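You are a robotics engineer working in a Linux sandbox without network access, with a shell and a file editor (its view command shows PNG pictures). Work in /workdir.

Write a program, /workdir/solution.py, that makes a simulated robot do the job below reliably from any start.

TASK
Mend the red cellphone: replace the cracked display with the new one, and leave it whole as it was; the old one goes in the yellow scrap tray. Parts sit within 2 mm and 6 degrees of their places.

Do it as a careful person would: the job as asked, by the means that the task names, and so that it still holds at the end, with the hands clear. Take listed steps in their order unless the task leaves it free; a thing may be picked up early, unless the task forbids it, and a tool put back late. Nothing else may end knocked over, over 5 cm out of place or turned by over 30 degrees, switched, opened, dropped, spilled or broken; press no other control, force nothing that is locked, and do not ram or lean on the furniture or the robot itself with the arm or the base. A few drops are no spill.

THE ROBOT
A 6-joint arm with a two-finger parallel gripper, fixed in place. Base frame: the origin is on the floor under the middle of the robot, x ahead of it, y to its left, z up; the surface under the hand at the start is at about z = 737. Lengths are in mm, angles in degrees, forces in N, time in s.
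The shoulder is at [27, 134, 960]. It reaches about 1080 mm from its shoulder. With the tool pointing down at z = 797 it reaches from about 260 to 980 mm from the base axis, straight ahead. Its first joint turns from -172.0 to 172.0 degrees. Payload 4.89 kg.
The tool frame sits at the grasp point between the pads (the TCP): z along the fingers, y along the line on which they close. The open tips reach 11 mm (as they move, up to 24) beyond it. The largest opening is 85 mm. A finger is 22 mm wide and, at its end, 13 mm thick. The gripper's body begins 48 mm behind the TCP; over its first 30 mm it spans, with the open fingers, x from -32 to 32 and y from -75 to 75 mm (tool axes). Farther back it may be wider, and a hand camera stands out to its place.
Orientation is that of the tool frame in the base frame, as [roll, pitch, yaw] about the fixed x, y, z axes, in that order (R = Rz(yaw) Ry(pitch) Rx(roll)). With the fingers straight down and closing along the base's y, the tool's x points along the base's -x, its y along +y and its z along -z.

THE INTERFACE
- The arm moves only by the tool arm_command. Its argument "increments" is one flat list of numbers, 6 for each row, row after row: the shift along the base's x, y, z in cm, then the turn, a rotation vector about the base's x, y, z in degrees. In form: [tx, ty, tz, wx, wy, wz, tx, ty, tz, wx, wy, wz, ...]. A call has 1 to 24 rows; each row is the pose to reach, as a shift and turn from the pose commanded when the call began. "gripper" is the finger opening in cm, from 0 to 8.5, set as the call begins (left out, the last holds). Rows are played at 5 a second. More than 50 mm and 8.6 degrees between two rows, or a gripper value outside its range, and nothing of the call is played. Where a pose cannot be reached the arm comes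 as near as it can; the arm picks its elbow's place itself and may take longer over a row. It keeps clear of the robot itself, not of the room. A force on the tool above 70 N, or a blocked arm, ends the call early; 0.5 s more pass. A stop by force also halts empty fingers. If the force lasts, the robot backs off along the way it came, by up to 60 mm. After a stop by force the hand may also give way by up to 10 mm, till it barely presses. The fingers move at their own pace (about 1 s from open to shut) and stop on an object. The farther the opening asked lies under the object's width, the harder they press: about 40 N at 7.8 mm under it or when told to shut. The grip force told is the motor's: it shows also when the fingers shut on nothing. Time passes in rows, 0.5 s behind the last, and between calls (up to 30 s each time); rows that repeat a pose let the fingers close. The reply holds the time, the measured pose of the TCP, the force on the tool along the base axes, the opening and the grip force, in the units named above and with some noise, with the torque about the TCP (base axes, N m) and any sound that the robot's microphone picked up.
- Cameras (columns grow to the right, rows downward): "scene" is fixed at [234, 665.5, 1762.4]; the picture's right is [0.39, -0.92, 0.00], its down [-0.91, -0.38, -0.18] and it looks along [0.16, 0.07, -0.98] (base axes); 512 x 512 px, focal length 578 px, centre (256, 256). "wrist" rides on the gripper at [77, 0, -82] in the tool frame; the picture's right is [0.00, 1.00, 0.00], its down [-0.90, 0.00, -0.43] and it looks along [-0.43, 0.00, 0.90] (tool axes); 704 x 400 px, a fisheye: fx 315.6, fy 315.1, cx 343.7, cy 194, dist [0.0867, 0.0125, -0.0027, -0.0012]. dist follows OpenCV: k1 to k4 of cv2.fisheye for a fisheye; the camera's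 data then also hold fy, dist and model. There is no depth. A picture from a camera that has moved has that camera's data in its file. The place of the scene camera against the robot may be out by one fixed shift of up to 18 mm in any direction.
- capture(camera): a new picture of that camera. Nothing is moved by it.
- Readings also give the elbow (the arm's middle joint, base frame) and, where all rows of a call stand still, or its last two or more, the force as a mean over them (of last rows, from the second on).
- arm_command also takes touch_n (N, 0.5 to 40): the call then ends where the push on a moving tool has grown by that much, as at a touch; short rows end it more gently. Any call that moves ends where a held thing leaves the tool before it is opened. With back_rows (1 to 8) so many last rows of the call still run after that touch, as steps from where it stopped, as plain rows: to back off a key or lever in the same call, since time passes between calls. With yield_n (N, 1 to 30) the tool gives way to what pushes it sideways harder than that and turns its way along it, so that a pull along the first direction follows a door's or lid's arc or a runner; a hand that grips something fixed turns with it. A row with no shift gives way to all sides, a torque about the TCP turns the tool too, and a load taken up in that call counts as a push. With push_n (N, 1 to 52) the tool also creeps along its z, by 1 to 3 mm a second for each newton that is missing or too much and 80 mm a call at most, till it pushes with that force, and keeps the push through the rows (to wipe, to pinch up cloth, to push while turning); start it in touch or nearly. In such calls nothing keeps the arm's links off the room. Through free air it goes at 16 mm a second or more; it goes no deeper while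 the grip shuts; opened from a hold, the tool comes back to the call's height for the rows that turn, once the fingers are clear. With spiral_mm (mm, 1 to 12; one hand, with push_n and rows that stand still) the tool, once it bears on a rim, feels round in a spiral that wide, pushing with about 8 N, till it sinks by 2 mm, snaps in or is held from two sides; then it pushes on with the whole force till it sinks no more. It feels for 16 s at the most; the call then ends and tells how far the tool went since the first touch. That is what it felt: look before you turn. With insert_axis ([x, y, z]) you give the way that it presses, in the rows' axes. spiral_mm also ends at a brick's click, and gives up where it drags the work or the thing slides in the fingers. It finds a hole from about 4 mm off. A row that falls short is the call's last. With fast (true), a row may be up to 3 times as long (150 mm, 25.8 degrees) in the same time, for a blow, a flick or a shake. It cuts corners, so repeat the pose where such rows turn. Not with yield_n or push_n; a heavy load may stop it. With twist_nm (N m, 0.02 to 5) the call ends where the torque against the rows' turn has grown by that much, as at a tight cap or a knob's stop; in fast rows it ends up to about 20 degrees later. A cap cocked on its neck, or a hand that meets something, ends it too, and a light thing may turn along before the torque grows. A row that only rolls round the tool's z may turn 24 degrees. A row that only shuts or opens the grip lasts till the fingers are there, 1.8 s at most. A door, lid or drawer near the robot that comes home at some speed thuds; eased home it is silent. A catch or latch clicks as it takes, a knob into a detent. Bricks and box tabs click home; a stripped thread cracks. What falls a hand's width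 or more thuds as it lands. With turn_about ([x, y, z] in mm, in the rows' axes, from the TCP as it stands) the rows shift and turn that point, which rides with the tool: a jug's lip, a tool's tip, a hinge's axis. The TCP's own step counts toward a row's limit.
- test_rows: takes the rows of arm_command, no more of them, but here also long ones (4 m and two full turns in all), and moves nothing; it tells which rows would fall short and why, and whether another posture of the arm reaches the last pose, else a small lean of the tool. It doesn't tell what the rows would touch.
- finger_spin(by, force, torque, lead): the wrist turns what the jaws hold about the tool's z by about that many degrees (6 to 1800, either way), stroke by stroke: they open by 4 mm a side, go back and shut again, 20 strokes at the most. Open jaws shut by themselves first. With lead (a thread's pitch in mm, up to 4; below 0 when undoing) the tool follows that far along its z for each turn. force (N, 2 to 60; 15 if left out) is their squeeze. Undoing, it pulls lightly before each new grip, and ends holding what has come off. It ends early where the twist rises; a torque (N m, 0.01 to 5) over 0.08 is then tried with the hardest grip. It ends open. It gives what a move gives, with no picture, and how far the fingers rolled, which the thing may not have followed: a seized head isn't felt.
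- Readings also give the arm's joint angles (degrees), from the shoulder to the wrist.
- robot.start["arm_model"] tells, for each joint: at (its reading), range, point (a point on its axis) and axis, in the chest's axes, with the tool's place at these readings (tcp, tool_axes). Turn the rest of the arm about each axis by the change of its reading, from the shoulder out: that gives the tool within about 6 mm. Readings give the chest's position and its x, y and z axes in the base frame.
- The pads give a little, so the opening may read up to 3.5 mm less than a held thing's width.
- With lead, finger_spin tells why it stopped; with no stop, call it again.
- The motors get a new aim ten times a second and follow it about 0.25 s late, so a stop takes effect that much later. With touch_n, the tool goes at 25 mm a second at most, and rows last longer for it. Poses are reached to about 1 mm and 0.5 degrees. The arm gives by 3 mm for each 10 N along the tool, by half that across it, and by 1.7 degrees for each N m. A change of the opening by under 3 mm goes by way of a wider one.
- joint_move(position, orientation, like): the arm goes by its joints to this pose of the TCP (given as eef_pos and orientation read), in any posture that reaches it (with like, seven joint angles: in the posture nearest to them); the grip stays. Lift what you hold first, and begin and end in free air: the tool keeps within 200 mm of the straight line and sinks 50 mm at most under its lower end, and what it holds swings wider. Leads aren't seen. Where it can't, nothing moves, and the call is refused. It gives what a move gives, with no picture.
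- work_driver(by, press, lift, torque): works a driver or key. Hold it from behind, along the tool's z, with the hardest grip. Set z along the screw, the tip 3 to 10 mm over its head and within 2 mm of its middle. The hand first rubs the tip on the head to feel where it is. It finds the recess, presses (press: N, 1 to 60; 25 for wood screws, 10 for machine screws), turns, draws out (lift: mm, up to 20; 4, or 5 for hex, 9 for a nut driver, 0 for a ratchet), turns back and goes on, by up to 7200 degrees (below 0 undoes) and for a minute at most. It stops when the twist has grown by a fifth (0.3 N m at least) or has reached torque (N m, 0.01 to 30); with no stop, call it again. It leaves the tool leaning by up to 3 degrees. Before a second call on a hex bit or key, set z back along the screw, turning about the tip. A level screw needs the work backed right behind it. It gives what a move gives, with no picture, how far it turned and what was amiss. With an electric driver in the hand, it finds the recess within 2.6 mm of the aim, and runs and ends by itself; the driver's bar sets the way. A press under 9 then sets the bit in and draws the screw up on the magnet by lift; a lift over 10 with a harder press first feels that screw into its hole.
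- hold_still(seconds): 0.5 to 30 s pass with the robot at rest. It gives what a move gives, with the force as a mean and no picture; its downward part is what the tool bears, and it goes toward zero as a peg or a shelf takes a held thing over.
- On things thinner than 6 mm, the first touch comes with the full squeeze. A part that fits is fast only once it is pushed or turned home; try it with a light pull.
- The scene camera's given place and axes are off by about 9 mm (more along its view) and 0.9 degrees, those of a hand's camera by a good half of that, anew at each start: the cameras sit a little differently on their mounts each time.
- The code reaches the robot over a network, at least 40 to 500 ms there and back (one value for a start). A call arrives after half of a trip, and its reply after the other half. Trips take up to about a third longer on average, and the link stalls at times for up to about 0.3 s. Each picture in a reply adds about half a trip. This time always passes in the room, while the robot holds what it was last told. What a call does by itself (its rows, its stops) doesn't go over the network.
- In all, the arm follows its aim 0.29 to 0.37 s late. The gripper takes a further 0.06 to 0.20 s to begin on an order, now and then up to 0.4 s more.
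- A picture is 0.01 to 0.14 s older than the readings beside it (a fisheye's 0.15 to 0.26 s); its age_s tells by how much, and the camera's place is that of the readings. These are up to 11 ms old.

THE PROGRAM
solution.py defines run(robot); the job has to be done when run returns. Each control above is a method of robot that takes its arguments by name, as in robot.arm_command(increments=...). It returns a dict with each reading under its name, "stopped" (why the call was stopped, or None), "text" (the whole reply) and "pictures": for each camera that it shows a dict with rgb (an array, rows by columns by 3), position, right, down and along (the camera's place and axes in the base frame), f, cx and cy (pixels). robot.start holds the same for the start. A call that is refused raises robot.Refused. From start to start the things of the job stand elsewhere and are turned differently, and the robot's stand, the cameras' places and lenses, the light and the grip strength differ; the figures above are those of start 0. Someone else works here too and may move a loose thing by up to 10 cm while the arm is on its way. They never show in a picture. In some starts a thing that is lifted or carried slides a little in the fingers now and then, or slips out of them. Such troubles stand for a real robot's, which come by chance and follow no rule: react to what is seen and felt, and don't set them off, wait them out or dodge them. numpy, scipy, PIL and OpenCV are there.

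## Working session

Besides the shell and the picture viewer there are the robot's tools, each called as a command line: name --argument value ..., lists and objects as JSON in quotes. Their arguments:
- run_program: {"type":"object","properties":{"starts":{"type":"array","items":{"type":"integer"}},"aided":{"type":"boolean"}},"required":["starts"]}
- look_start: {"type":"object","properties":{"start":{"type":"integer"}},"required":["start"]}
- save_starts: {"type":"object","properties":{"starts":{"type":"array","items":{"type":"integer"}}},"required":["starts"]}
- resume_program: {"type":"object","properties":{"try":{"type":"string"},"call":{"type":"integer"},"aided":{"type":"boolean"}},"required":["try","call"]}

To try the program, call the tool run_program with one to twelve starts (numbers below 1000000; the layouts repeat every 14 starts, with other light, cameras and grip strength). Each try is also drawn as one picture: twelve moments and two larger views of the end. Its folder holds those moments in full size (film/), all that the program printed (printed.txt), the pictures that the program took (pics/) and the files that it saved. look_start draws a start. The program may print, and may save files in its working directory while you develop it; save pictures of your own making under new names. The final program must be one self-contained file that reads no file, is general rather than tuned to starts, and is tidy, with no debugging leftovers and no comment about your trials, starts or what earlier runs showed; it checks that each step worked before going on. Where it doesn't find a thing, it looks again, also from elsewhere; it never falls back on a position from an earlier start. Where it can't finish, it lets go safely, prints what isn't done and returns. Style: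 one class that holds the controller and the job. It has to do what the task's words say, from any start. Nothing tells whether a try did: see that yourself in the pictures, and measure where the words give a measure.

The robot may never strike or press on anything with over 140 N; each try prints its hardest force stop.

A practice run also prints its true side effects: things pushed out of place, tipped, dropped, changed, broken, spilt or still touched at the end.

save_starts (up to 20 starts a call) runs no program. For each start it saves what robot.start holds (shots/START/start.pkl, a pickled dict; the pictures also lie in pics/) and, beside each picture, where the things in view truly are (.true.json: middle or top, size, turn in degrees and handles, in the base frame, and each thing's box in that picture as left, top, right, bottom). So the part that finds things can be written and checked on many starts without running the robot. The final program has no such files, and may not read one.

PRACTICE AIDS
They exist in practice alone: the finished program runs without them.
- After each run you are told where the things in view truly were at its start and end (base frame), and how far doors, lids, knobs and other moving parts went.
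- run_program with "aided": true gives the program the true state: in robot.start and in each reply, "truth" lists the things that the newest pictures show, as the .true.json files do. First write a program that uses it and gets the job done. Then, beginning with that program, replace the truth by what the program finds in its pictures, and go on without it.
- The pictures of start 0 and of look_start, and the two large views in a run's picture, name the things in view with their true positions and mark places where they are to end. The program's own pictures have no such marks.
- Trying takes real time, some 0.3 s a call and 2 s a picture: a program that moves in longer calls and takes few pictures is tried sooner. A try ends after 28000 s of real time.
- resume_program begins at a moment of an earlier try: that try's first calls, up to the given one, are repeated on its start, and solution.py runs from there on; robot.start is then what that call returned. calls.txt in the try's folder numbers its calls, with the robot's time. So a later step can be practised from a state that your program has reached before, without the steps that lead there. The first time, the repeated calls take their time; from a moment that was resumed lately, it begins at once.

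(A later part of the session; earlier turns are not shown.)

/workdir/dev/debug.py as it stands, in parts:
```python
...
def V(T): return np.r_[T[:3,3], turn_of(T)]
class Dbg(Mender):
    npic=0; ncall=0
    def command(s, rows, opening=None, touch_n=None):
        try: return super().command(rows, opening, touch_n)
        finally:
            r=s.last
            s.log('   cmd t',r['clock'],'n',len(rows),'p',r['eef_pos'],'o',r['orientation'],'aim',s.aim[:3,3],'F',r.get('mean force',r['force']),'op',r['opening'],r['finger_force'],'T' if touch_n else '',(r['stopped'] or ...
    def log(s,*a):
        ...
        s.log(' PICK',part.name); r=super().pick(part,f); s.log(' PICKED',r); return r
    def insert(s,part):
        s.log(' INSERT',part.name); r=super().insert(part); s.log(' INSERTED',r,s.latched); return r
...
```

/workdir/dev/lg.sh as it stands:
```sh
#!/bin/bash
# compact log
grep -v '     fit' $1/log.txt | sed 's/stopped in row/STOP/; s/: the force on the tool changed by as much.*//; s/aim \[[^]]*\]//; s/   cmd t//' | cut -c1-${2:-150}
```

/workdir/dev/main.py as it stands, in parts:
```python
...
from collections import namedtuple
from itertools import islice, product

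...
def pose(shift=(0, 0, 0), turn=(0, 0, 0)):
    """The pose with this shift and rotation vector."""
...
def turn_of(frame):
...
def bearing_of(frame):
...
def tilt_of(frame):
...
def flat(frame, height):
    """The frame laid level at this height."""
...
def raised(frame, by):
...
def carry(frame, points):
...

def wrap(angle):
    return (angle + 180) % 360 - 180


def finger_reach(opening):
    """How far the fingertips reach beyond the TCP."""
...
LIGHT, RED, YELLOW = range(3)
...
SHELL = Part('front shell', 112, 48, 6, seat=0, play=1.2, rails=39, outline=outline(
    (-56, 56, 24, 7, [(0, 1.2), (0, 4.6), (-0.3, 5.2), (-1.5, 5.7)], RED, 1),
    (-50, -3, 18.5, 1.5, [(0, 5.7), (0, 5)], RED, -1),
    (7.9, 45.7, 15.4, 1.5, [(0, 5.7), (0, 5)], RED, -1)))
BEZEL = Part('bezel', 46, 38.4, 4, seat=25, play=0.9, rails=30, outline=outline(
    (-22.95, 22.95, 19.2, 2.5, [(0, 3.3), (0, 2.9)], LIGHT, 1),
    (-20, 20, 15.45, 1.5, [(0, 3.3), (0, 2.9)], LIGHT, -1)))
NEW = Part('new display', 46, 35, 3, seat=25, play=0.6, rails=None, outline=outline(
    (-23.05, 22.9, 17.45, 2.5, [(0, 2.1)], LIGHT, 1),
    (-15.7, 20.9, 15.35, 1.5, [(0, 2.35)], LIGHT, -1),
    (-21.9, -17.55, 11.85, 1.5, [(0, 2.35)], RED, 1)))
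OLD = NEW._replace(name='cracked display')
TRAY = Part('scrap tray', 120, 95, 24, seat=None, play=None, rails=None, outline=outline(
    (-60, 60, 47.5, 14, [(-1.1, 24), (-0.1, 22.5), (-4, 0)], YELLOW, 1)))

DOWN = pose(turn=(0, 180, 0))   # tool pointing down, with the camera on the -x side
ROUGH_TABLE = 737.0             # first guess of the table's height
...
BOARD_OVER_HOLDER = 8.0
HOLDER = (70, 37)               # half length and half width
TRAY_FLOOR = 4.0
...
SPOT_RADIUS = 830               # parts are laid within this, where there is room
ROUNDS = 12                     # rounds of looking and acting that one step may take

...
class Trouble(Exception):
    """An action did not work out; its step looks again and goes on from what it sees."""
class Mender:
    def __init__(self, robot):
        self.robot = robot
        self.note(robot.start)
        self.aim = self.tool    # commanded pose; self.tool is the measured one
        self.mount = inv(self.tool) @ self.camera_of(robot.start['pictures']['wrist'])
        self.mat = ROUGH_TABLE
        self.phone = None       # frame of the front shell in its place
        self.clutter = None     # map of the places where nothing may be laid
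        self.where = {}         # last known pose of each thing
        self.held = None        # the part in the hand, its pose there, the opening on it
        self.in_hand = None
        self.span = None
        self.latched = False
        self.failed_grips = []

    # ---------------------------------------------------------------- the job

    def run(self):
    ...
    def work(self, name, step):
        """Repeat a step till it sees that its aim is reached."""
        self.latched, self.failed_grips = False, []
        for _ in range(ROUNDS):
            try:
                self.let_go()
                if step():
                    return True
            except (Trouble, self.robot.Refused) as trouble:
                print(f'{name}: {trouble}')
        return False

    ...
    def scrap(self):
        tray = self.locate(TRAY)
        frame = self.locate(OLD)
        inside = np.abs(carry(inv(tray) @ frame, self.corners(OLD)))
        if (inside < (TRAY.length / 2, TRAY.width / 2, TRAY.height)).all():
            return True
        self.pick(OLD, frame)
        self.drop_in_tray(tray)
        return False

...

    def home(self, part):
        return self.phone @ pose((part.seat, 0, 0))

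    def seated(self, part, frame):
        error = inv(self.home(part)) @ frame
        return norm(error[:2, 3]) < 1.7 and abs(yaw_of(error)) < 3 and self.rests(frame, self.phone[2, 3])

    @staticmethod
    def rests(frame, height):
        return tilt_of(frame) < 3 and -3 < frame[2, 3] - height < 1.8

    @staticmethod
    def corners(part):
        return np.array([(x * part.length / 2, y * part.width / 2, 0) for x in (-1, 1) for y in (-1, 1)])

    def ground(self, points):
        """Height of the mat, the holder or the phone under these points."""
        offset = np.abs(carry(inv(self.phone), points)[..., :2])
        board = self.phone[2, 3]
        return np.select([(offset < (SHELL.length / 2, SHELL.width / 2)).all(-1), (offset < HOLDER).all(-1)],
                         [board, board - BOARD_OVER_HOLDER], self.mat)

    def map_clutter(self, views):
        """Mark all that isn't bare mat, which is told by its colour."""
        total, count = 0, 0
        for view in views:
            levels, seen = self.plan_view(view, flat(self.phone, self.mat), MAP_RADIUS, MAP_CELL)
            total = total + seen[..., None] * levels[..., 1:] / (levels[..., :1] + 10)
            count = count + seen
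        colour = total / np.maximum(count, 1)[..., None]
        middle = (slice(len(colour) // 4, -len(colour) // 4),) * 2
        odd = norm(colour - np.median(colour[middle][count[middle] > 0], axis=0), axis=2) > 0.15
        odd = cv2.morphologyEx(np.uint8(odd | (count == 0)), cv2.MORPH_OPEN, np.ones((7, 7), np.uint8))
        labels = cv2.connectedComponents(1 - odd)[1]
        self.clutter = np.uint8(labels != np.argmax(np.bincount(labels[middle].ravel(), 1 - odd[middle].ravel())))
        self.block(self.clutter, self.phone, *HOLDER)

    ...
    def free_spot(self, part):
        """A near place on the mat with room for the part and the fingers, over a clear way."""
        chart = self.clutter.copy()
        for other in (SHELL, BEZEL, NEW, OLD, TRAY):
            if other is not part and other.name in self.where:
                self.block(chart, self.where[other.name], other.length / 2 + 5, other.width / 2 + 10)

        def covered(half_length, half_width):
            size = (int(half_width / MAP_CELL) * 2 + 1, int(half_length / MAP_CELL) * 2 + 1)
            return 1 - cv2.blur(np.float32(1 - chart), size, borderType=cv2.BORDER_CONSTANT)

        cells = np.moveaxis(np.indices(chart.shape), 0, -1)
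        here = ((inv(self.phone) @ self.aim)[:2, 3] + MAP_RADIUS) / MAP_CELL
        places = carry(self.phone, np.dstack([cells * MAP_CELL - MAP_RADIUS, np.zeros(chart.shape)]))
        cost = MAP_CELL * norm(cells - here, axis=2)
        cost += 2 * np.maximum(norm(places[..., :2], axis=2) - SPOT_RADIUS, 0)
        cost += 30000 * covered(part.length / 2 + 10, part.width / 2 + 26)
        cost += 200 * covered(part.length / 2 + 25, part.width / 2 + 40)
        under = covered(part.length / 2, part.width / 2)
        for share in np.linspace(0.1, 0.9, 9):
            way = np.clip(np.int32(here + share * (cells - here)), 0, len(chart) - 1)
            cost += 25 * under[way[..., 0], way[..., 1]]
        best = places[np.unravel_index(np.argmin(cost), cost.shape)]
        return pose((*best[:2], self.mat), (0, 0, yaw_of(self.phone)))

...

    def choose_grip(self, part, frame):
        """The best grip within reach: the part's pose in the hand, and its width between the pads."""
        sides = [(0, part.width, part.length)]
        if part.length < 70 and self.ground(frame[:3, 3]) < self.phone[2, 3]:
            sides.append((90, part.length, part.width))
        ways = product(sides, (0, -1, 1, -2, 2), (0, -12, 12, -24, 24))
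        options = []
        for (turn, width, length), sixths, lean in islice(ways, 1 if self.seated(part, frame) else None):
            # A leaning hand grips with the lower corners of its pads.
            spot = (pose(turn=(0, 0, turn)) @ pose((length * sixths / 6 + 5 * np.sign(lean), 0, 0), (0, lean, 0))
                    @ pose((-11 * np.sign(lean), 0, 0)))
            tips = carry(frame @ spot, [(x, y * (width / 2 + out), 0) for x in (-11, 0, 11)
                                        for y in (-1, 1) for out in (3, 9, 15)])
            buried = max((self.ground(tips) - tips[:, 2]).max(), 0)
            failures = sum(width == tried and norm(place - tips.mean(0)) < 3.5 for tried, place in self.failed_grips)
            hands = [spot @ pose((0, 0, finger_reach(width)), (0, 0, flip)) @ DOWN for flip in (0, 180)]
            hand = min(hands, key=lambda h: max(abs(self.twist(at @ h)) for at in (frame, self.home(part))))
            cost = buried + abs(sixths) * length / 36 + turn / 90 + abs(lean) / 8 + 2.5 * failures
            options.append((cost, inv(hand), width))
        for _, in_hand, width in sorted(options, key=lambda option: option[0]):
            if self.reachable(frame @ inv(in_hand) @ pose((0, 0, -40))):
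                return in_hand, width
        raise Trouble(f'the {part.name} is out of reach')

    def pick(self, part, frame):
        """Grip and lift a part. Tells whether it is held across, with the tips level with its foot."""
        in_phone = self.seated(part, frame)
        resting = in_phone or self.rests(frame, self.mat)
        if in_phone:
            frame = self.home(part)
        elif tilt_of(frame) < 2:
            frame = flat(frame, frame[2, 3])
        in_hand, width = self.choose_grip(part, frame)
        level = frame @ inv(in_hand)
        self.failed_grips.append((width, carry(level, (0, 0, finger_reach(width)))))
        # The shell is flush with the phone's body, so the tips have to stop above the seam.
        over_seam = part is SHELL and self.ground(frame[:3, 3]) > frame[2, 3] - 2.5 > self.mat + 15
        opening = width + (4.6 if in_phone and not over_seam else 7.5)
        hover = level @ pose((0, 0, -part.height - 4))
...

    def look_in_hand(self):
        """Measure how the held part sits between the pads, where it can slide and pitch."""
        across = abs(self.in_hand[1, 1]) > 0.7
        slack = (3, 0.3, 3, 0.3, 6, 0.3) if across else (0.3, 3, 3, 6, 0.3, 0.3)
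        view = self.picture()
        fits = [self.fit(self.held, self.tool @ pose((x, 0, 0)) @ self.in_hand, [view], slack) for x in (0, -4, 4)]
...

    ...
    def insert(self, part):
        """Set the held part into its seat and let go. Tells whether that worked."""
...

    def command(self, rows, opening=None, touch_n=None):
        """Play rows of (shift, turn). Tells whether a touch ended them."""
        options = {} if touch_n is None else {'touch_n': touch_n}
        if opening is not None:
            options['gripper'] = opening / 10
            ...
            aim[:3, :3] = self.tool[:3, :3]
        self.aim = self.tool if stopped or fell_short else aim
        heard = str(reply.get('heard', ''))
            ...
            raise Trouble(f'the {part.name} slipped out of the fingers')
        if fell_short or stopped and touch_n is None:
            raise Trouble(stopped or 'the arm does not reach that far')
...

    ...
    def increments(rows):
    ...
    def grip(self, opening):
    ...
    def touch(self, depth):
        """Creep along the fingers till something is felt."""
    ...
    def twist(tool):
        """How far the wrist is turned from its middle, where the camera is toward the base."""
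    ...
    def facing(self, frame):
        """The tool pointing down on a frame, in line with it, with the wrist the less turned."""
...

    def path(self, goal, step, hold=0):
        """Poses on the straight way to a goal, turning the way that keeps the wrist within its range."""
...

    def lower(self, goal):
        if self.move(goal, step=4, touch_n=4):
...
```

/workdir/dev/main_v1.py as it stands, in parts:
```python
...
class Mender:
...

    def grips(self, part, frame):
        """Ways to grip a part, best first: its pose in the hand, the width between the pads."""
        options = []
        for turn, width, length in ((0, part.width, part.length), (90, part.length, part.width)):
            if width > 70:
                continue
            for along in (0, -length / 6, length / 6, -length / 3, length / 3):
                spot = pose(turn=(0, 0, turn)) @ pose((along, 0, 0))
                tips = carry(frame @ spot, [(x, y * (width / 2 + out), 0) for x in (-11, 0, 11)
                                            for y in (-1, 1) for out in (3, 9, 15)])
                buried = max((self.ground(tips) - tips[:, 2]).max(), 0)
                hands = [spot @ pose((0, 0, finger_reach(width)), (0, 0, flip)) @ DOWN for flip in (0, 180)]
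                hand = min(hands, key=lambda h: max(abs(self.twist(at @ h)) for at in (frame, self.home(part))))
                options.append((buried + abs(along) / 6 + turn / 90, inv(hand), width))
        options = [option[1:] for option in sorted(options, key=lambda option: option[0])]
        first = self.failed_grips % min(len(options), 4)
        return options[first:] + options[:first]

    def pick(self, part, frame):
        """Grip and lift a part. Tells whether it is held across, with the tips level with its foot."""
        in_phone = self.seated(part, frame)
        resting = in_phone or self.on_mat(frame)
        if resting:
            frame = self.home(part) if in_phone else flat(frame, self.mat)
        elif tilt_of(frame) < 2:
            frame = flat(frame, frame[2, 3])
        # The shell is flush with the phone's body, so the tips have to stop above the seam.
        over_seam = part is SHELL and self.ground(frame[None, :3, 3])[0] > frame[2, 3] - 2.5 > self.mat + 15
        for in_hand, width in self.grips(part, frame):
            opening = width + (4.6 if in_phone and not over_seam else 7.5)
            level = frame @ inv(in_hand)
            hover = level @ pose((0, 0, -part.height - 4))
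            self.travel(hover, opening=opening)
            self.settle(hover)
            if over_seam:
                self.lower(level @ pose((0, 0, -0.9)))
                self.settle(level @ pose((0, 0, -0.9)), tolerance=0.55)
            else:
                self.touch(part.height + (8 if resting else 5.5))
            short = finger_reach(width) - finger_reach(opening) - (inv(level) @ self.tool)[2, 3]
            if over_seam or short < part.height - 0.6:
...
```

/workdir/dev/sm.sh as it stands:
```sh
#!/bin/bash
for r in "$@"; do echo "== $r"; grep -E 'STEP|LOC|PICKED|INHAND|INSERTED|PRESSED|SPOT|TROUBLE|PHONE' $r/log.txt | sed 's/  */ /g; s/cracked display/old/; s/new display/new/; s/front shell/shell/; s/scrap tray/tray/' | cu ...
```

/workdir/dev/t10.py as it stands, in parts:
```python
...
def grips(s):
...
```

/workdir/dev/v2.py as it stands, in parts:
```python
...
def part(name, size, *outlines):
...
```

View /tmp/show.png

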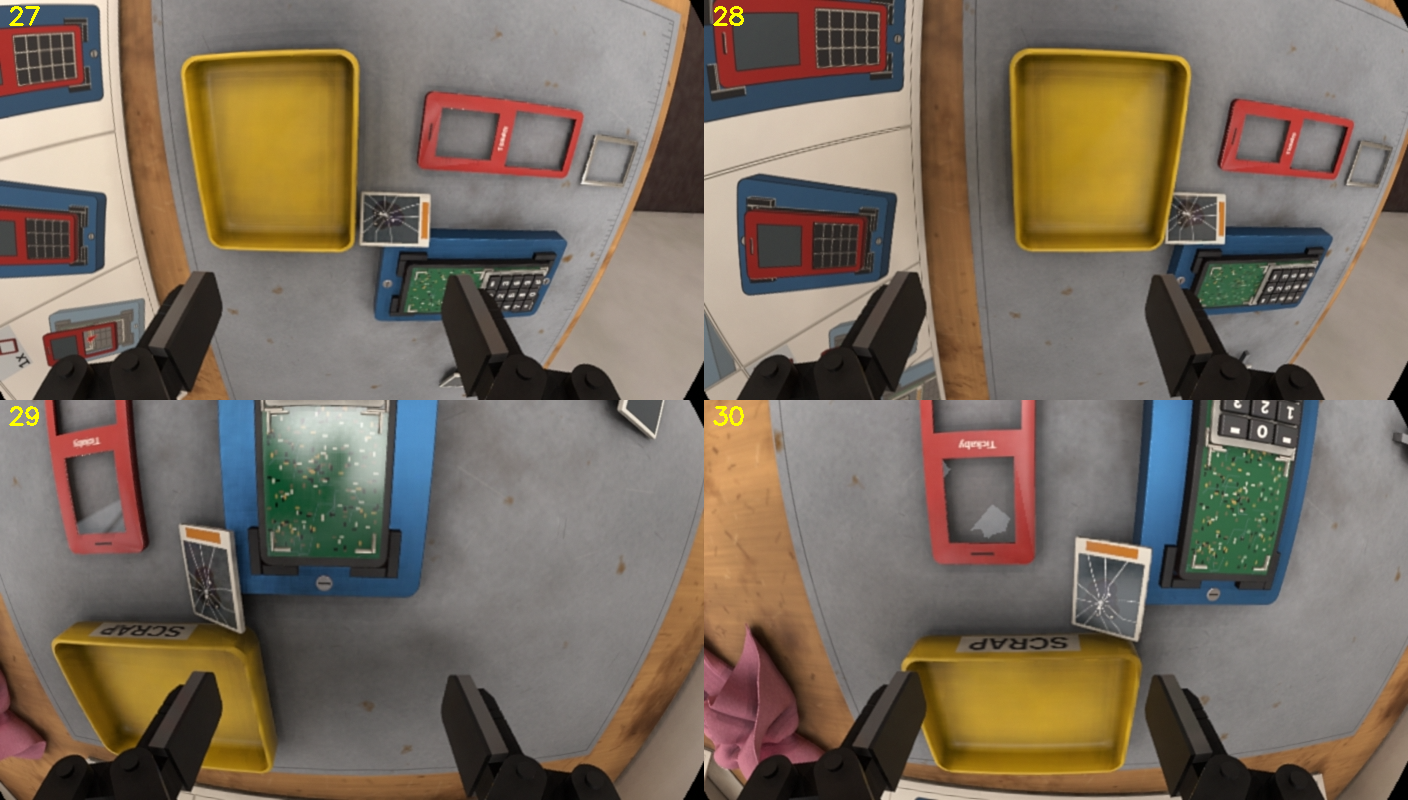

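```bash
cd /workdir; dev/lg.sh runs/019_start21 135 | sed -n '/STEP fit the new/,/STEP fit the bez/p' | grep -B4 -A5 TROUBLE | grep -v "PIC " | cut -c1-130; dev/sm.sh runs/019_start21 | sed -n '/STEP fit the new/,/STEP fit the bez/p'; dev/lg.sh runs/019_start22 135 | sed -n '/STEP fit the new/,/PICKED/p' | grep -E -B2 "TROUBLE|LOC|PICKED" | grep -v "PIC " | cut -c1-130
```

```text
 PICKED True
 SPOT new display [244.08 728.29 736.93   0.     0.    -0.14]
 204.5 n 2 p [321.9, 822.0, 795.8] o [179.5, 0.0, 177.9]  F [-0.3, -0.3, -0.6] op 34.5 13.9   
 206.0 n 8 p [298.9, 793.4, 794.1] o [179.7, 0.1, 178.5]  F [-0.3, -1.3, -1.5] op 29.8 0.0  STOP 4: the held thing left the tool; 
 TROUBLE the new display slipped out of the fingers
 207.1 n 1 p [299.9, 794.3, 796.7] o [179.6, 0.2, 178.5]  F [-0.4, 1.3, 1.1] op 29.8 0.0   
 208.9 n 4 p [322.8, 828.5, 798.2] o [179.9, -0.1, 178.5]  F [-0.06, 0.16, -0.03] op 85.0 0.0   
 212.2 n 4 p [332.7, 775.6, 801.8] o [179.8, -0.1, 172.2]  F [0.21, -0.53, 0.35] op 85.0 0.1   
--
 219.8 n 2 p [316.7, 803.2, 814.1] o [177.1, 17.5, -98.6]  F [-0.3, -0.3, 0.9] op 54.2 0.0   
 223.2 n 12 p [316.4, 803.0, 770.6] o [177.1, 17.5, -98.6]  F [0.2, 0.5, -0.1] op 54.2 0.0 T  
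 226.2 n 11 p [316.7, 806.2, 764.5] o [177.1, 17.5, -98.6]  F [-0.7, 0.1, 0.2] op 54.2 0.1 T  
 228.2 n 3 p [318.7, 805.9, 768.3] o [177.0, 17.7, -98.5]  F [1.56, -2.08, 3.62] op 40.7 0.1  STOP 3: the held thing left the tool
 TROUBLE STOP 3: the held thing left the tool; the commanded pose is now the measured one
 230.1 n 5 p [319.4, 805.5, 813.2] o [177.1, 17.7, -98.5]  F [-0.3, -0.8, 0.1] op 40.7 0.0   
 234.4 n 17 p [342.2, 843.8, 800.5] o [-179.9, 0.1, 172.4]  F [-0.3, 0.05, 0.08] op 85.0 0.1   
 236.6 n 4 p [328.4, 774.0, 801.4] o [180.0, 0.1, 172.4]  F [-0.13, -0.68, -0.04] op 85.0 0.1   
STEP fit the new 185.4 cpu 8
 LOC new [322.15 822.18 743.93 -0.14 0.11 -2.37] q1.00 191.5
 PICKED True
 SPOT new [244.08 728.29 736.93 0. 0. -0.14]
 TROUBLE the new slipped out of the fingers
 LOC new [315.98 811.63 743.29 17.75 1.43 -8.01] q0.99 212.2
 TROUBLE stopped in row 3: the held thing left the tool; the commanded pose is now the measured one
 LOC new [312.36 812.22 743.78 18.41 1.61 -8.24] q0.94 236.6
 PICKED False
 SPOT new [244.08 726.29 736.93 0. 0. -0.14]
 INHAND new True [ 0.09 -1.04 -0.02 2.14 -0.04 -0.05] [ 1.09 -0.09 20.72]
 SPOT new [406.22 785.88 736.93 0. 0. -0.14]
 INHAND new True [ 0. 0.08 -0.1 0.03 -0.04 -0.05] [ 1.01 -0.09 20.82]
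 LOC new [406.6 787.3 736.94 0. -0. -0.1 ] q0.94 289.0
 PICKED True
 INHAND new True [-0.01 0.04 0.15 0. 0.22 -0.14] [ 0.13 0.04 23.11]
 INSERTED True False
 LOC new [375.08 700.04 758.94 0. 0. -0.43] q0.99 328.1
STEP fit the bezel 328.1 cpu 10
 172.2 n 4 p [330.5, 855.1, 800.7] o [-179.7, 0.0, -27.6]  F [0.29, 0.32, 0.29] op 85.1 0.2   
 LOC new display [333.75 815.24 742.18   3.35  13.9  -27.69] q1.00 172.2
--
 183.8 n 2 p [339.6, 811.3, 769.4] o [166.1, 0.0, -117.7]  F [-0.3, -0.3, -0.3] op 53.1 0.1   
 186.3 n 11 p [339.2, 812.3, 765.3] o [166.1, 0.0, -117.7]  F [0.4, 0.8, 0.3] op 53.1 0.1 T STOP 9
 TROUBLE the fingers did not get down beside the new display
--
 193.7 n 4 p [332.4, 855.8, 801.0] o [179.8, -0.1, -27.5]  F [0.03, 0.24, -0.04] op 85.1 0.1   
 LOC new display [333.59 815.21 742.01   3.24  13.64 -27.58] q1.00 193.7
--
 205.7 n 2 p [336.8, 806.8, 769.9] o [166.1, -0.3, -117.6]  F [0.5, -0.7, -0.5] op 53.4 0.1   
 208.3 n 11 p [335.8, 806.8, 765.1] o [166.1, -0.3, -117.6]  F [-0.4, -0.6, 0.0] op 53.4 0.2 T STOP 10
 TROUBLE the fingers did not get down beside the new display
--
 215.7 n 4 p [332.7, 855.1, 801.0] o [180.0, 0.1, -28.0]  F [0.13, 0.34, 0.58] op 85.2 0.0   
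 LOC new display [333.68 815.19 742.32   3.08  13.56 -27.57] q1.00 215.7
--
 231.5 n 3 p [337.7, 812.4, 762.9] o [-179.7, -13.5, 152.2]  F [-0.04, 0.01, 0.1] op 35.1 25.1   
 233.2 n 5 p [338.1, 813.4, 777.3] o [-179.7, -13.5, 152.2]  F [-0.1, 0.8, -0.1] op 35.1 25.6 T  
 PICKED True
```

```bash
cd /workdir; python - <<'EOF'
s=open('dev/main.py').read()
def rep(a,b,n=1):
    global s
    assert s.count(a)==n,(a,s.count(a))
    s=s.replace(a,b)
rep("ROUNDS = 12 ","ROUNDS = 16 ")
rep("""    (-60, 60, 47.5, 14, [(-1.1, 24), (-0.1, 22.5), (-4, 0)], YELLOW, 1)))
""","""    (-60, 60, 47.5, 14, [(-1.1, 24), (-0.1, 22.5), (-4, 0)], YELLOW, 1)))
THINGS = SHELL, BEZEL, NEW, OLD, TRAY
""")
rep("for other in (SHELL, BEZEL, NEW, OLD, TRAY):","for other in THINGS:")
rep("        self.failed_grips = []\n\n","        self.failed_grips = []\n        self.drags = []\n\n")
rep("self.latched, self.failed_grips = False, []","self.latched, self.failed_grips, self.drags = False, [], []")
a=s.index("    def ground(self"); b=s.index("    def map_clutter(self")
s=s[:a]+'''    def ground(self, points):
        """Height of the mat, the holder or the phone under these points."""
        board = self.phone[2, 3]
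        return np.select([over(self.phone, points, SHELL.length / 2, SHELL.width / 2), over(self.phone, points, *HOLDER)],
                         [board, board - BOARD_OVER_HOLDER], self.mat)

    def skyline(self, points, part):
        """Height of the ground with the things on it, but for one part."""
        heights = self.ground(points)
        for other in THINGS:
            if other is not part:
                frame, half = self.where[other.name], np.array([other.length, other.width]) / 2
                hollow = other is TRAY and over(frame, points, *(half - 5))
                top = frame[2, 3] + np.where(hollow, TRAY_FLOOR, other.height)
                heights = np.maximum(heights, top * over(frame, points, *(half + 1)))
        return heights

'''+s[b:]
rep("def wrap(angle):","""def over(frame, points, half_length, half_width):
    \"\"\"Which points lie over or under a rectangle around the frame's origin.\"\"\"
    return (np.abs(carry(inv(frame), points)[..., :2]) < (half_length, half_width)).all(-1)


def wrap(angle):""")
rep("""        inside = np.abs(carry(inv(tray) @ frame, self.corners(OLD)))
        if (inside < (TRAY.length / 2, TRAY.width / 2, TRAY.height)).all():
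""","""        corners = carry(frame, [(x * OLD.length / 2, y * OLD.width / 2, 0) for x, y in product((-1, 1), repeat=2)])
        if over(tray, corners, TRAY.length / 2, TRAY.width / 2).all() and corners[:, 2].max() < self.mat + TRAY.height:
""")
rep("""    @staticmethod
    def corners(part):
        return np.array([(x * part.length / 2, y * part.width / 2, 0) for x in (-1, 1) for y in (-1, 1)])

""","")
rep("""        cost += 30000 * covered(part.length / 2 + 10, part.width / 2 + 26)
""","""        cost += 30000 * covered(part.length / 2 + (10 if self.held_across() else 22), part.width / 2 + 26)
""")
rep("""        across = abs(self.in_hand[1, 1]) > 0.7
        slack = (3, 0.3, 3, 0.3, 6, 0.3) if across else (0.3, 3, 3, 6, 0.3, 0.3)
""","""        slack = (3, 0.3, 3, 0.3, 6, 0.3) if self.held_across() else (0.3, 3, 3, 6, 0.3, 0.3)
""")
rep("""    def look_in_hand(self):""","""    def held_across(self):
        return abs(self.in_hand[1, 1]) > 0.7

    def look_in_hand(self):""")
a=s.index("    def choose_grip(self"); b=s.index("    def pick(self")
s=s[:a]+'''    def grips(self, part, frame):
        """Grips with room for the fingers, best first: the part's pose in the hand, the width between the pads."""
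        sides = [(0, part.width, part.length)]
        if part.length < 70 and self.ground(frame[:3, 3]) < self.phone[2, 3]:
            sides.append((90, part.length, part.width))
        seated, options = self.seated(part, frame), []
        for (turn, width, length), sixths, lean in product(sides, (0, -1, 1, -2, 2), (0, -12, 12, -24, 24)):
            # A leaning hand grips with the lower corners of its pads.
            spot = (pose(turn=(0, 0, turn)) @ pose((length * sixths / 6 + 5 * np.sign(lean), 0, 0), (0, lean, 0))
                    @ pose((-11 * np.sign(lean), 0, 0)))
            hands = [spot @ pose((0, 0, finger_reach(width)), (0, 0, flip)) @ DOWN for flip in (0, 180)]
            hand = min(hands, key=lambda h: max(abs(self.twist(at @ h)) for at in (frame, self.home(part))))
            if seated:
                return [(inv(hand), width)]
            tips = carry(frame @ spot, [(x, y * (width / 2 + out), 0) for x, y, out
                                        in product((-12, -6, 0, 6, 12), (-1, 1), (3, 7, 11, 15, 18))])
            buried = max((self.skyline(tips, part) - tips[:, 2]).max(), 0)
            failures = sum(width == tried and norm(place - tips.mean(0)) < 3.5 for tried, place in self.failed_grips)
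            if buried < 0.65 * part.height and tilt_of(frame @ hand) < 35:
                cost = buried + abs(sixths) * length / 36 + turn / 90 + abs(lean) / 8 + 2.5 * failures
                options.append((cost, inv(hand), width))
        return [option[1:] for option in sorted(options, key=lambda option: option[0])]

    def drag(self, part, frame):
        """Set the shut fingertips on a part and draw it toward open mat."""
        room = carry(flat(frame, self.mat), [(x * (part.length / 2 + 3), y * (part.width / 2 + 20), 0)
                                             for x, y in product(np.linspace(-1, 1, 15), repeat=2)])

        def cost(way):
            heights = [self.skyline(room + share * way, part).mean() for share in (0.3, 0.6, 1, 1, 1)]
            outward = max(norm((frame[:3, 3] + way)[:2]) - SPOT_RADIUS, 0)
            return np.mean(heights) + outward / 50 + sum(norm(way - tried) < 15 for tried in self.drags)

        way = min((pose(turn=(0, 0, yaw))[:3, 0] * length for length in (28, 45) for yaw in range(0, 360, 15)), key=cost)
        self.failed_grips = []
        self.drags.append(way)
        top = raised(self.facing(flat(frame, frame[2, 3])), part.height + finger_reach(0))
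        rise = 17 * np.sin(np.radians(tilt_of(frame)))
        self.travel(raised(top, rise + 7), opening=1)
        if self.touch(rise + 16):
            self.shift(way, step=2, hold=1, push_n=4)
            self.where[part.name] = flat(pose(way) @ frame, self.mat)
        self.shift((0, 0, 14), step=4)

'''+s[b:]
rep("""        in_hand, width = self.choose_grip(part, frame)
        level = frame @ inv(in_hand)
""","""        for in_hand, width in self.grips(part, frame) if in_phone or len(self.failed_grips) < 3 else ():
            level = frame @ inv(in_hand)
            if self.reachable(level @ pose((0, 0, -40))):
                break
        else:
            self.drag(part, frame)
            raise Trouble(f'the {part.name} had to be drawn clear')
""")
rep("""    def command(self, rows, opening=None, touch_n=None):
        \"\"\"Play rows of (shift, turn). Tells whether a touch ended them.\"\"\"
        options = {} if touch_n is None else {'touch_n': touch_n}
""","""    def command(self, rows, opening=None, **options):
        \"\"\"Play rows of (shift, turn). Tells whether a touch ended them.\"\"\"
""")
rep("self.aim = self.tool if stopped or fell_short else aim","self.aim = self.tool if stopped or fell_short or 'push_n' in options else aim")
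rep("if fell_short or stopped and touch_n is None:","if fell_short or stopped and 'touch_n' not in options:")
a=s.index("    def path(self"); b=s.index("    def lower(self")
s=s[:a]+'''    def way_to(self, goal):
        """Shift, lean and spin about the fingers that lead to a pose and keep the wrist within its range."""
        spin = self.twist(self.aim) - self.twist(goal) + wrap(bearing_of(self.aim) - bearing_of(goal))
        spin = spin * self.aim[:3, 2]
        return (goal - self.aim)[:3, 3], turn_of(goal @ inv(pose(turn=spin) @ self.aim)), spin

    def reachable(self, goal):
        row = np.concatenate(self.way_to(goal)[:2])
        return 'every row is in reach' in self.robot.test_rows(increments=self.increments(row))['text']

    def move(self, goal, step=20, hold=1, **options):
        """Go straight to a pose. Tells whether a touch ended the move."""
        shift, lean, spin = self.way_to(goal)
        count = max(1, int(np.ceil(max(norm(shift) / step, (norm(spin) + norm(lean)) / 7.5))))
        path = [pose(shift * share, lean * share) @ pose(turn=spin * share)
                for share in np.minimum(np.arange(count + hold + 1) / count, 1)]
        for start in range(0, count + hold, 20):
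            first, *others = path[start:start + 21]
            if self.command([(*(point - first)[:3, 3], *turn_of(point @ inv(first))) for point in others], **options):
                return True
        return False

'''+s[b:]
rep("from itertools import islice, product","from itertools import product")
open('dev/main.py','w').write(s)
d=open('dev/debug.py').read()
d=d.replace("def command(s, rows, opening=None, touch_n=None):\n        try: return super().command(rows, opening, touch_n)","def command(s, rows, opening=None, **k):\n        touch_n=k.get('touch_n')\n        try: return super().command(rows, opening, **k)")
d=d.replace("    def insert(s,part):","    def drag(s,part,f):\n        s.log(' DRAG',part.name); super().drag(part,f); s.log(' DRAGGED',s.drags[-1])\n    def insert(s,part):")
open('dev/debug.py','w').write(d)
EOF
sed -i 's/|PHONE/|PHONE|DRAGGED|DROP/' dev/sm.sh
cat > dev/drop.py <<'EOF'


# ---- drop tests
PLANS = {   # layout key (tray xy rounded) is not used; the plan is drawn from the first reading
}
class Drop(Dbg):
    """Lets the held part fall at chosen places, once for each part and direction."""
    def __init__(s, robot):
        super().__init__(robot)
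        s.rng=np.random.default_rng(int(abs(np.asarray(robot.start['pictures']['wrist']['rgb'],int).sum()))+SALT)
        s.dropped=set()
    def travel(s, goal, opening=None, hold=1):
        key=(s.held.name, s.stepname) if s.held is not None else None
        if key and key not in s.dropped and norm((goal-s.aim)[:2,3])>50:
            s.dropped.add(key)
            if s.rng.random()<PROB:
                f=s.rng.uniform(0.1,0.9)
                a=s.aim.copy(); a[2,3]=max(a[2,3],s.mat+58)
                g=flat(a@DOWN,0)@DOWN if tilt_of(a)>3 else a.copy()
                g[:2,3]=a[:2,3]+f*(goal-a)[:2,3]; g[2,3]=s.mat+58
                super().travel(g)
                part,s.held=s.held,None
                fallen=s.tool@s.in_hand
                s.log(' DROP',part.name,V(fallen))
                s.grip(s.span+8)
                s.where[part.name]=flat(fallen,s.ground(fallen[:3,3]))
                raise Trouble('test drop of '+part.name)
        return super().travel(goal,opening,hold)
    def work(s,name,step):
        s.stepname=name; return super().work(name,step)
SALT,PROB=0,0.6
def run(robot):
    Drop(robot).run()
EOF
cat dev/main.py dev/debug.py > solution.py; python -c "import solution"
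```

```text
(no output)
```

run_program --starts '[18,22]' --aided true

```text
start 18: the program ran to its end; ended at 310 s after 210 calls; force stops 0; side effects: none; picture: runs/020_start18/film.png
truly, at the start (base frame, mm): keypad middle [323.0, 700.0, 762.0], turned -90.0 degrees; cellphone body middle [350.0, 700.0, 756.0], turned -90.0 degrees; display bezel middle [375.0, 700.0, 761.0], turned -90.0 degrees; red front shell middle [350.0, 700.0, 762.0], turned -90.0 degrees; cracked display middle [375.0, 700.0, 761.0], turned -90.0 degrees; scrap top [492.0, 608.0, 741.0], turned -88.0 degrees; yellow neck ring middle [552.0, 193.0, 740.0], turned -90.0 degrees; mist pump middle [555.0, 115.0, 749.0], turned 174.0 degrees; pink cloth middle [534.0, 363.0, 752.0]; purple bottle middle [552.0, 25.0, 787.0], turned -90.0 degrees; leaflet middle [724.0, 25.0, 868.0], turned -90.0 degrees; orange cloth middle [349.0, 309.0, 749.0]
truly, at the end (base frame, mm): keypad middle [323.0, 700.0, 762.0], turned -90.0 degrees; new display middle [375.0, 700.0, 761.0], turned -90.0 degrees; cellphone body middle [350.0, 700.0, 756.0], turned -90.0 degrees; display bezel middle [375.0, 700.0, 761.0], turned -90.0 degrees; red front shell middle [350.0, 700.0, 762.0], turned -90.0 degrees; cracked display middle [491.0, 608.0, 742.0], turned -88.0 degrees; scrap top [492.0, 608.0, 741.0], turned -88.0 degrees; yellow scrap tray middle [492.0, 608.0, 749.0], turned -88.0 degrees; leaflet middle [703.0, 688.0, 868.0], turned -94.0 degrees; pink cloth middle [534.0, 363.0, 752.0]; orange cloth middle [349.0, 309.0, 749.0]; yellow neck ring middle [552.0, 193.0, 740.0], turned -90.0 degrees
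The phone is mended and the cracked display is in the tray.

start 22: the program ran to its end; ended at 341 s after 231 calls; force stops 0; side effects: none; picture: runs/020_start22/film.png
truly, at the start (base frame, mm): keypad middle [323.0, 700.0, 762.0], turned -90.0 degrees; new display middle [334.0, 815.0, 744.0], turned -118.0 degrees; cellphone body middle [350.0, 700.0, 756.0], turned -90.0 degrees; display bezel middle [375.0, 700.0, 761.0], turned -90.0 degrees; red front shell middle [350.0, 700.0, 762.0], turned -90.0 degrees; cracked display middle [375.0, 700.0, 761.0], turned -90.0 degrees; scrap top [490.0, 587.0, 741.0], turned -88.0 degrees; pink cloth middle [534.0, 363.0, 752.0]; orange cloth middle [349.0, 309.0, 749.0]; yellow neck ring middle [552.0, 193.0, 740.0], turned -90.0 degrees; mist pump middle [555.0, 115.0, 749.0], turned 174.0 degrees; yellow scrap tray middle [490.0, 587.0, 749.0], turned -88.0 degrees; purple bottle middle [552.0, 25.0, 787.0], turned -90.0 degrees
truly, at the end (base frame, mm): keypad middle [323.0, 700.0, 762.0], turned -90.0 degrees; new display middle [375.0, 700.0, 761.0], turned -90.0 degrees; cellphone body middle [350.0, 700.0, 756.0], turned -90.0 degrees; display bezel middle [375.0, 700.0, 761.0], turned -90.0 degrees; red front shell middle [350.0, 700.0, 762.0], turned -90.0 degrees; cracked display middle [489.0, 586.0, 742.0], turned -88.0 degrees; scrap top [490.0, 587.0, 741.0], turned -88.0 degrees; yellow scrap tray middle [490.0, 587.0, 749.0], turned -88.0 degrees; pink cloth middle [534.0, 363.0, 752.0]; leaflet middle [712.0, 752.0, 868.0], turned -80.0 degrees; orange cloth middle [349.0, 309.0, 749.0]; yellow neck ring middle [552.0, 193.0, 740.0], turned -90.0 degrees
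The phone is mended and the cracked display is in the tray.
```

```bash
cd /workdir; cat dev/main.py dev/debug.py dev/drop.py > solution.py; python -c "import solution"
```

```text
(no output)
```

run_program --starts '[28,30,32,33,35,37]' --aided true

```text
start 28: the program ran to its end; ended at 404 s after 203 calls; force stops 0; side effects: none; picture: runs/021_start28/film.png
truly, at the start (base frame, mm): keypad middle [323.0, 700.0, 762.0], turned -90.0 degrees; new display middle [278.0, 832.0, 743.0], turned -77.0 degrees; cellphone body middle [350.0, 700.0, 756.0], turned -90.0 degrees; red front shell middle [350.0, 700.0, 762.0], turned -90.0 degrees; cracked display middle [375.0, 700.0, 761.0], turned -90.0 degrees; scrap top [452.0, 572.0, 741.0], turned -85.0 degrees; orange cloth middle [349.0, 309.0, 749.0]; yellow scrap tray middle [452.0, 572.0, 749.0], turned -85.0 degrees
truly, at the end (base frame, mm): keypad middle [323.0, 700.0, 762.0], turned -90.0 degrees; new display middle [278.0, 832.0, 743.0], turned -77.0 degrees; cellphone body middle [350.0, 700.0, 756.0], turned -90.0 degrees; display bezel middle [375.0, 700.0, 761.0], turned -90.0 degrees; red front shell middle [331.0, 641.0, 747.0], turned -94.0 degrees; cracked display middle [375.0, 700.0, 761.0], turned -90.0 degrees; scrap top [452.0, 572.0, 741.0], turned -85.0 degrees; yellow scrap tray middle [452.0, 572.0, 749.0], turned -85.0 degrees; orange cloth middle [349.0, 309.0, 749.0]; pink cloth middle [534.0, 363.0, 752.0]
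take the front shell off: test drop of front shell
take the front shell off: the front shell had to be drawn clear
take the front shell off: the front shell had to be drawn clear
take the front shell off: the front shell had to be drawn clear
take the front shell off: the front shell had to be drawn clear
take the front shell off: the front shell had to be drawn clear
take the front shell off: the front shell had to be drawn clear
take the front shell off: the front shell had to be drawn clear
take the front shell off: the front shell had to be drawn clear
take the front shell off: the front shell had to be drawn clear
take the front shell off: the front shell had to be drawn clear
take the front shell off: the front shell had to be drawn clear
take the front shell off: the front shell had to be drawn clear
take the front shell off: the front shell had to be drawn clear
take the front shell off: the front shell had to be drawn clear
take the front shell off: the front shell had to be drawn clear
Not done: take the front shell off; take the bezel off; put the cracked display in the scrap tray; fit the new display; fit the bezel; fit the front shell; see that the cracked display is still in the tray

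start 30: the program ran to its end; ended at 406 s after 254 calls; force stops 0; side effects: none; picture: runs/021_start30/film.png
truly, at the start (base frame, mm): keypad middle [323.0, 700.0, 762.0], turned -90.0 degrees; new display middle [325.0, 808.0, 744.0], turned -53.0 degrees; cellphone body middle [350.0, 700.0, 756.0], turned -90.0 degrees; display bezel middle [375.0, 700.0, 761.0], turned -90.0 degrees; red front shell middle [350.0, 700.0, 762.0], turned -90.0 degrees; cracked display middle [375.0, 700.0, 761.0], turned -90.0 degrees; scrap top [403.0, 580.0, 741.0], turned -106.0 degrees; pink cloth middle [534.0, 363.0, 752.0]; yellow neck ring middle [552.0, 193.0, 740.0], turned -90.0 degrees; mist pump middle [555.0, 115.0, 749.0], turned 174.0 degrees; orange cloth middle [349.0, 309.0, 749.0]; purple bottle middle [552.0, 25.0, 787.0], turned -90.0 degrees; leaflet middle [724.0, 25.0, 868.0], turned -90.0 degrees; yellow scrap tray middle [403.0, 580.0, 749.0], turned -106.0 degrees
truly, at the end (base frame, mm): keypad middle [323.0, 700.0, 762.0], turned -90.0 degrees; new display middle [375.0, 700.0, 761.0], turned -90.0 degrees; cellphone body middle [350.0, 700.0, 756.0], turned -90.0 degrees; display bezel middle [375.0, 700.0, 761.0], turned -90.0 degrees; red front shell middle [350.0, 700.0, 762.0], turned -90.0 degrees; cracked display middle [403.0, 580.0, 742.0], turned -106.0 degrees; scrap top [403.0, 580.0, 741.0], turned -106.0 degrees; yellow scrap tray middle [403.0, 580.0, 749.0], turned -106.0 degrees; pink cloth middle [534.0, 363.0, 752.0]; orange cloth middle [349.0, 309.0, 749.0]; leaflet middle [765.0, 719.0, 868.0], turned -88.0 degrees; yellow neck ring middle [552.0, 193.0, 740.0], turned -90.0 degrees
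take the front shell off: test drop of front shell
fit the new display: test drop of new display
fit the bezel: test drop of bezel
The phone is mended and the cracked display is in the tray.

start 32: the program ran to its end; ended at 391 s after 239 calls; force stops 0; side effects: none; picture: runs/021_start32/film.png
truly, at the start (base frame, mm): keypad middle [323.0, 700.0, 762.0], turned -90.0 degrees; new display middle [312.0, 844.0, 743.0], turned -100.0 degrees; cellphone body middle [350.0, 700.0, 756.0], turned -90.0 degrees; red front shell middle [350.0, 700.0, 762.0], turned -90.0 degrees; cracked display middle [375.0, 700.0, 761.0], turned -90.0 degrees; scrap top [492.0, 608.0, 741.0], turned -88.0 degrees; orange cloth middle [349.0, 309.0, 749.0]; yellow scrap tray middle [492.0, 608.0, 749.0], turned -88.0 degrees
truly, at the end (base frame, mm): keypad middle [324.0, 700.0, 762.0], turned -90.0 degrees; new display middle [375.0, 700.0, 761.0], turned -90.0 degrees; cellphone body middle [350.0, 700.0, 756.0], turned -90.0 degrees; display bezel middle [375.0, 700.0, 761.0], turned -90.0 degrees; red front shell middle [350.0, 700.0, 762.0], turned -90.0 degrees; cracked display middle [492.0, 608.0, 742.0], turned -88.0 degrees; scrap top [492.0, 608.0, 741.0], turned -88.0 degrees; yellow scrap tray middle [492.0, 608.0, 749.0], turned -88.0 degrees; leaflet middle [703.0, 688.0, 868.0], turned -94.0 degrees; pink cloth middle [534.0, 363.0, 752.0]; orange cloth middle [349.0, 309.0, 749.0]; yellow neck ring middle [552.0, 193.0, 740.0], turned -90.0 degrees
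put the cracked display in the scrap tray: test drop of cracked display
fit the new display: test drop of new display
The phone is mended and the cracked display is in the tray.

start 33: the program ran to its end; ended at 1467 s after 669 calls; force stops 0; side effects: none; picture: runs/021_start33/film.png
truly, at the start (base frame, mm): keypad middle [323.0, 700.0, 762.0], turned -90.0 degrees; new display middle [306.0, 818.0, 746.0], turned -99.0 degrees; cellphone body middle [350.0, 700.0, 756.0], turned -90.0 degrees; red front shell middle [350.0, 700.0, 762.0], turned -90.0 degrees; cracked display middle [375.0, 700.0, 761.0], turned -90.0 degrees; scrap top [482.0, 568.0, 741.0], turned -78.0 degrees
truly, at the end (base frame, mm): keypad middle [323.0, 700.0, 762.0], turned -90.0 degrees; new display middle [306.0, 818.0, 746.0], turned -99.0 degrees; cellphone body middle [350.0, 700.0, 756.0], turned -90.0 degrees; display bezel middle [474.0, 687.0, 739.0], turned -90.0 degrees; red front shell middle [339.0, 613.0, 740.0], turned -90.0 degrees; cracked display middle [454.0, 630.0, 753.0], turned -78.0 degrees; yellow scrap tray middle [482.0, 568.0, 749.0], turned -78.0 degrees; leaflet middle [736.0, 715.0, 868.0], turned -78.0 degrees
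take the front shell off: test drop of front shell
put the cracked display in the scrap tray: test drop of cracked display
put the cracked display in the scrap tray: the cracked display is not to be seen
put the cracked display in the scrap tray: the cracked display is not to be seen
put the cracked display in the scrap tray: the cracked display is not to be seen
put the cracked display in the scrap tray: the cracked display is not to be seen
put the cracked display in the scrap tray: the cracked display is not to be seen
put the cracked display in the scrap tray: the cracked display is not to be seen
put the cracked display in the scrap tray: the cracked display is not to be seen
put the cracked display in the scrap tray: the cracked display is not to be seen
put the cracked display in the scrap tray: the cracked display is not to be seen
put the cracked display in the scrap tray: the cracked display is not to be seen
put the cracked display in the scrap tray: the cracked display is not to be seen
put the cracked display in the scrap tray: the cracked display is not to be seen
put the cracked display in the scrap tray: the cracked display is not to be seen
put the cracked display in the scrap tray: the cracked display is not to be seen
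put the cracked display in the scrap tray: the cracked display is not to be seen
Not done: put the cracked display in the scrap tray; fit the new display; fit the bezel; fit the front shell; see that the cracked display is still in the tray

start 35: the program ran to its end; ended at 379 s after 202 calls; force stops 0; side effects: none; picture: runs/021_start35/film.png
truly, at the start (base frame, mm): keypad middle [323.0, 700.0, 762.0], turned -90.0 degrees; new display middle [322.0, 822.0, 746.0], turned -92.0 degrees; cellphone body middle [350.0, 700.0, 756.0], turned -90.0 degrees; red front shell middle [350.0, 700.0, 762.0], turned -90.0 degrees; cracked display middle [375.0, 700.0, 761.0], turned -90.0 degrees; scrap top [480.0, 598.0, 741.0], turned -83.0 degrees; orange cloth middle [349.0, 309.0, 749.0]
truly, at the end (base frame, mm): keypad middle [323.0, 700.0, 762.0], turned -90.0 degrees; new display middle [322.0, 822.0, 746.0], turned -92.0 degrees; cellphone body middle [350.0, 700.0, 756.0], turned -90.0 degrees; display bezel middle [375.0, 700.0, 761.0], turned -90.0 degrees; red front shell middle [341.0, 641.0, 747.0], turned -90.0 degrees; cracked display middle [375.0, 700.0, 761.0], turned -90.0 degrees; scrap top [480.0, 598.0, 741.0], turned -83.0 degrees; yellow scrap tray middle [480.0, 598.0, 749.0], turned -83.0 degrees; orange cloth middle [349.0, 309.0, 749.0]; pink cloth middle [534.0, 363.0, 752.0]
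take the front shell off: test drop of front shell
take the front shell off: the front shell had to be drawn clear
take the front shell off: the front shell had to be drawn clear
take the front shell off: the front shell had to be drawn clear
take the front shell off: the front shell had to be drawn clear
take the front shell off: the front shell had to be drawn clear
take the front shell off: the front shell had to be drawn clear
take the front shell off: the front shell had to be drawn clear
take the front shell off: the front shell had to be drawn clear
take the front shell off: the front shell had to be drawn clear
take the front shell off: the front shell had to be drawn clear
take the front shell off: the front shell had to be drawn clear
take the front shell off: the front shell had to be drawn clear
take the front shell off: the front shell had to be drawn clear
take the front shell off: the front shell had to be drawn clear
take the front shell off: the front shell had to be drawn clear
Not done: take the front shell off; take the bezel off; put the cracked display in the scrap tray; fit the new display; fit the bezel; fit the front shell; see that the cracked display is still in the tray

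start 37: the program ran to its end; ended at 385 s after 247 calls; force stops 0; side effects: none; picture: runs/021_start37/film.png
truly, at the start (base frame, mm): keypad middle [323.0, 700.0, 762.0], turned -90.0 degrees; new display middle [313.0, 831.0, 746.0], turned -89.0 degrees; cellphone body middle [350.0, 700.0, 756.0], turned -90.0 degrees; red front shell middle [350.0, 700.0, 762.0], turned -90.0 degrees; cracked display middle [375.0, 700.0, 761.0], turned -90.0 degrees; scrap top [338.0, 587.0, 741.0], turned -78.0 degrees; yellow scrap tray middle [338.0, 587.0, 749.0], turned -78.0 degrees; orange cloth middle [349.0, 309.0, 749.0]
truly, at the end (base frame, mm): keypad middle [323.0, 700.0, 762.0], turned -90.0 degrees; new display middle [375.0, 700.0, 761.0], turned -90.0 degrees; cellphone body middle [350.0, 700.0, 756.0], turned -90.0 degrees; display bezel middle [375.0, 700.0, 761.0], turned -91.0 degrees; red front shell middle [350.0, 700.0, 762.0], turned -90.0 degrees; cracked display middle [339.0, 587.0, 742.0], turned -78.0 degrees; scrap top [338.0, 587.0, 741.0], turned -78.0 degrees; yellow scrap tray middle [338.0, 587.0, 749.0], turned -78.0 degrees; orange cloth middle [349.0, 309.0, 749.0]; pink cloth middle [534.0, 363.0, 752.0]; leaflet middle [765.0, 710.0, 868.0], turned -90.0 degrees
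take the bezel off: test drop of bezel
fit the new display: test drop of new display
fit the new display: the new display slipped out of the fingers
fit the new display: the new display slipped out of the fingers
fit the front shell: test drop of front shell
The phone is mended and the cracked display is in the tray.
```

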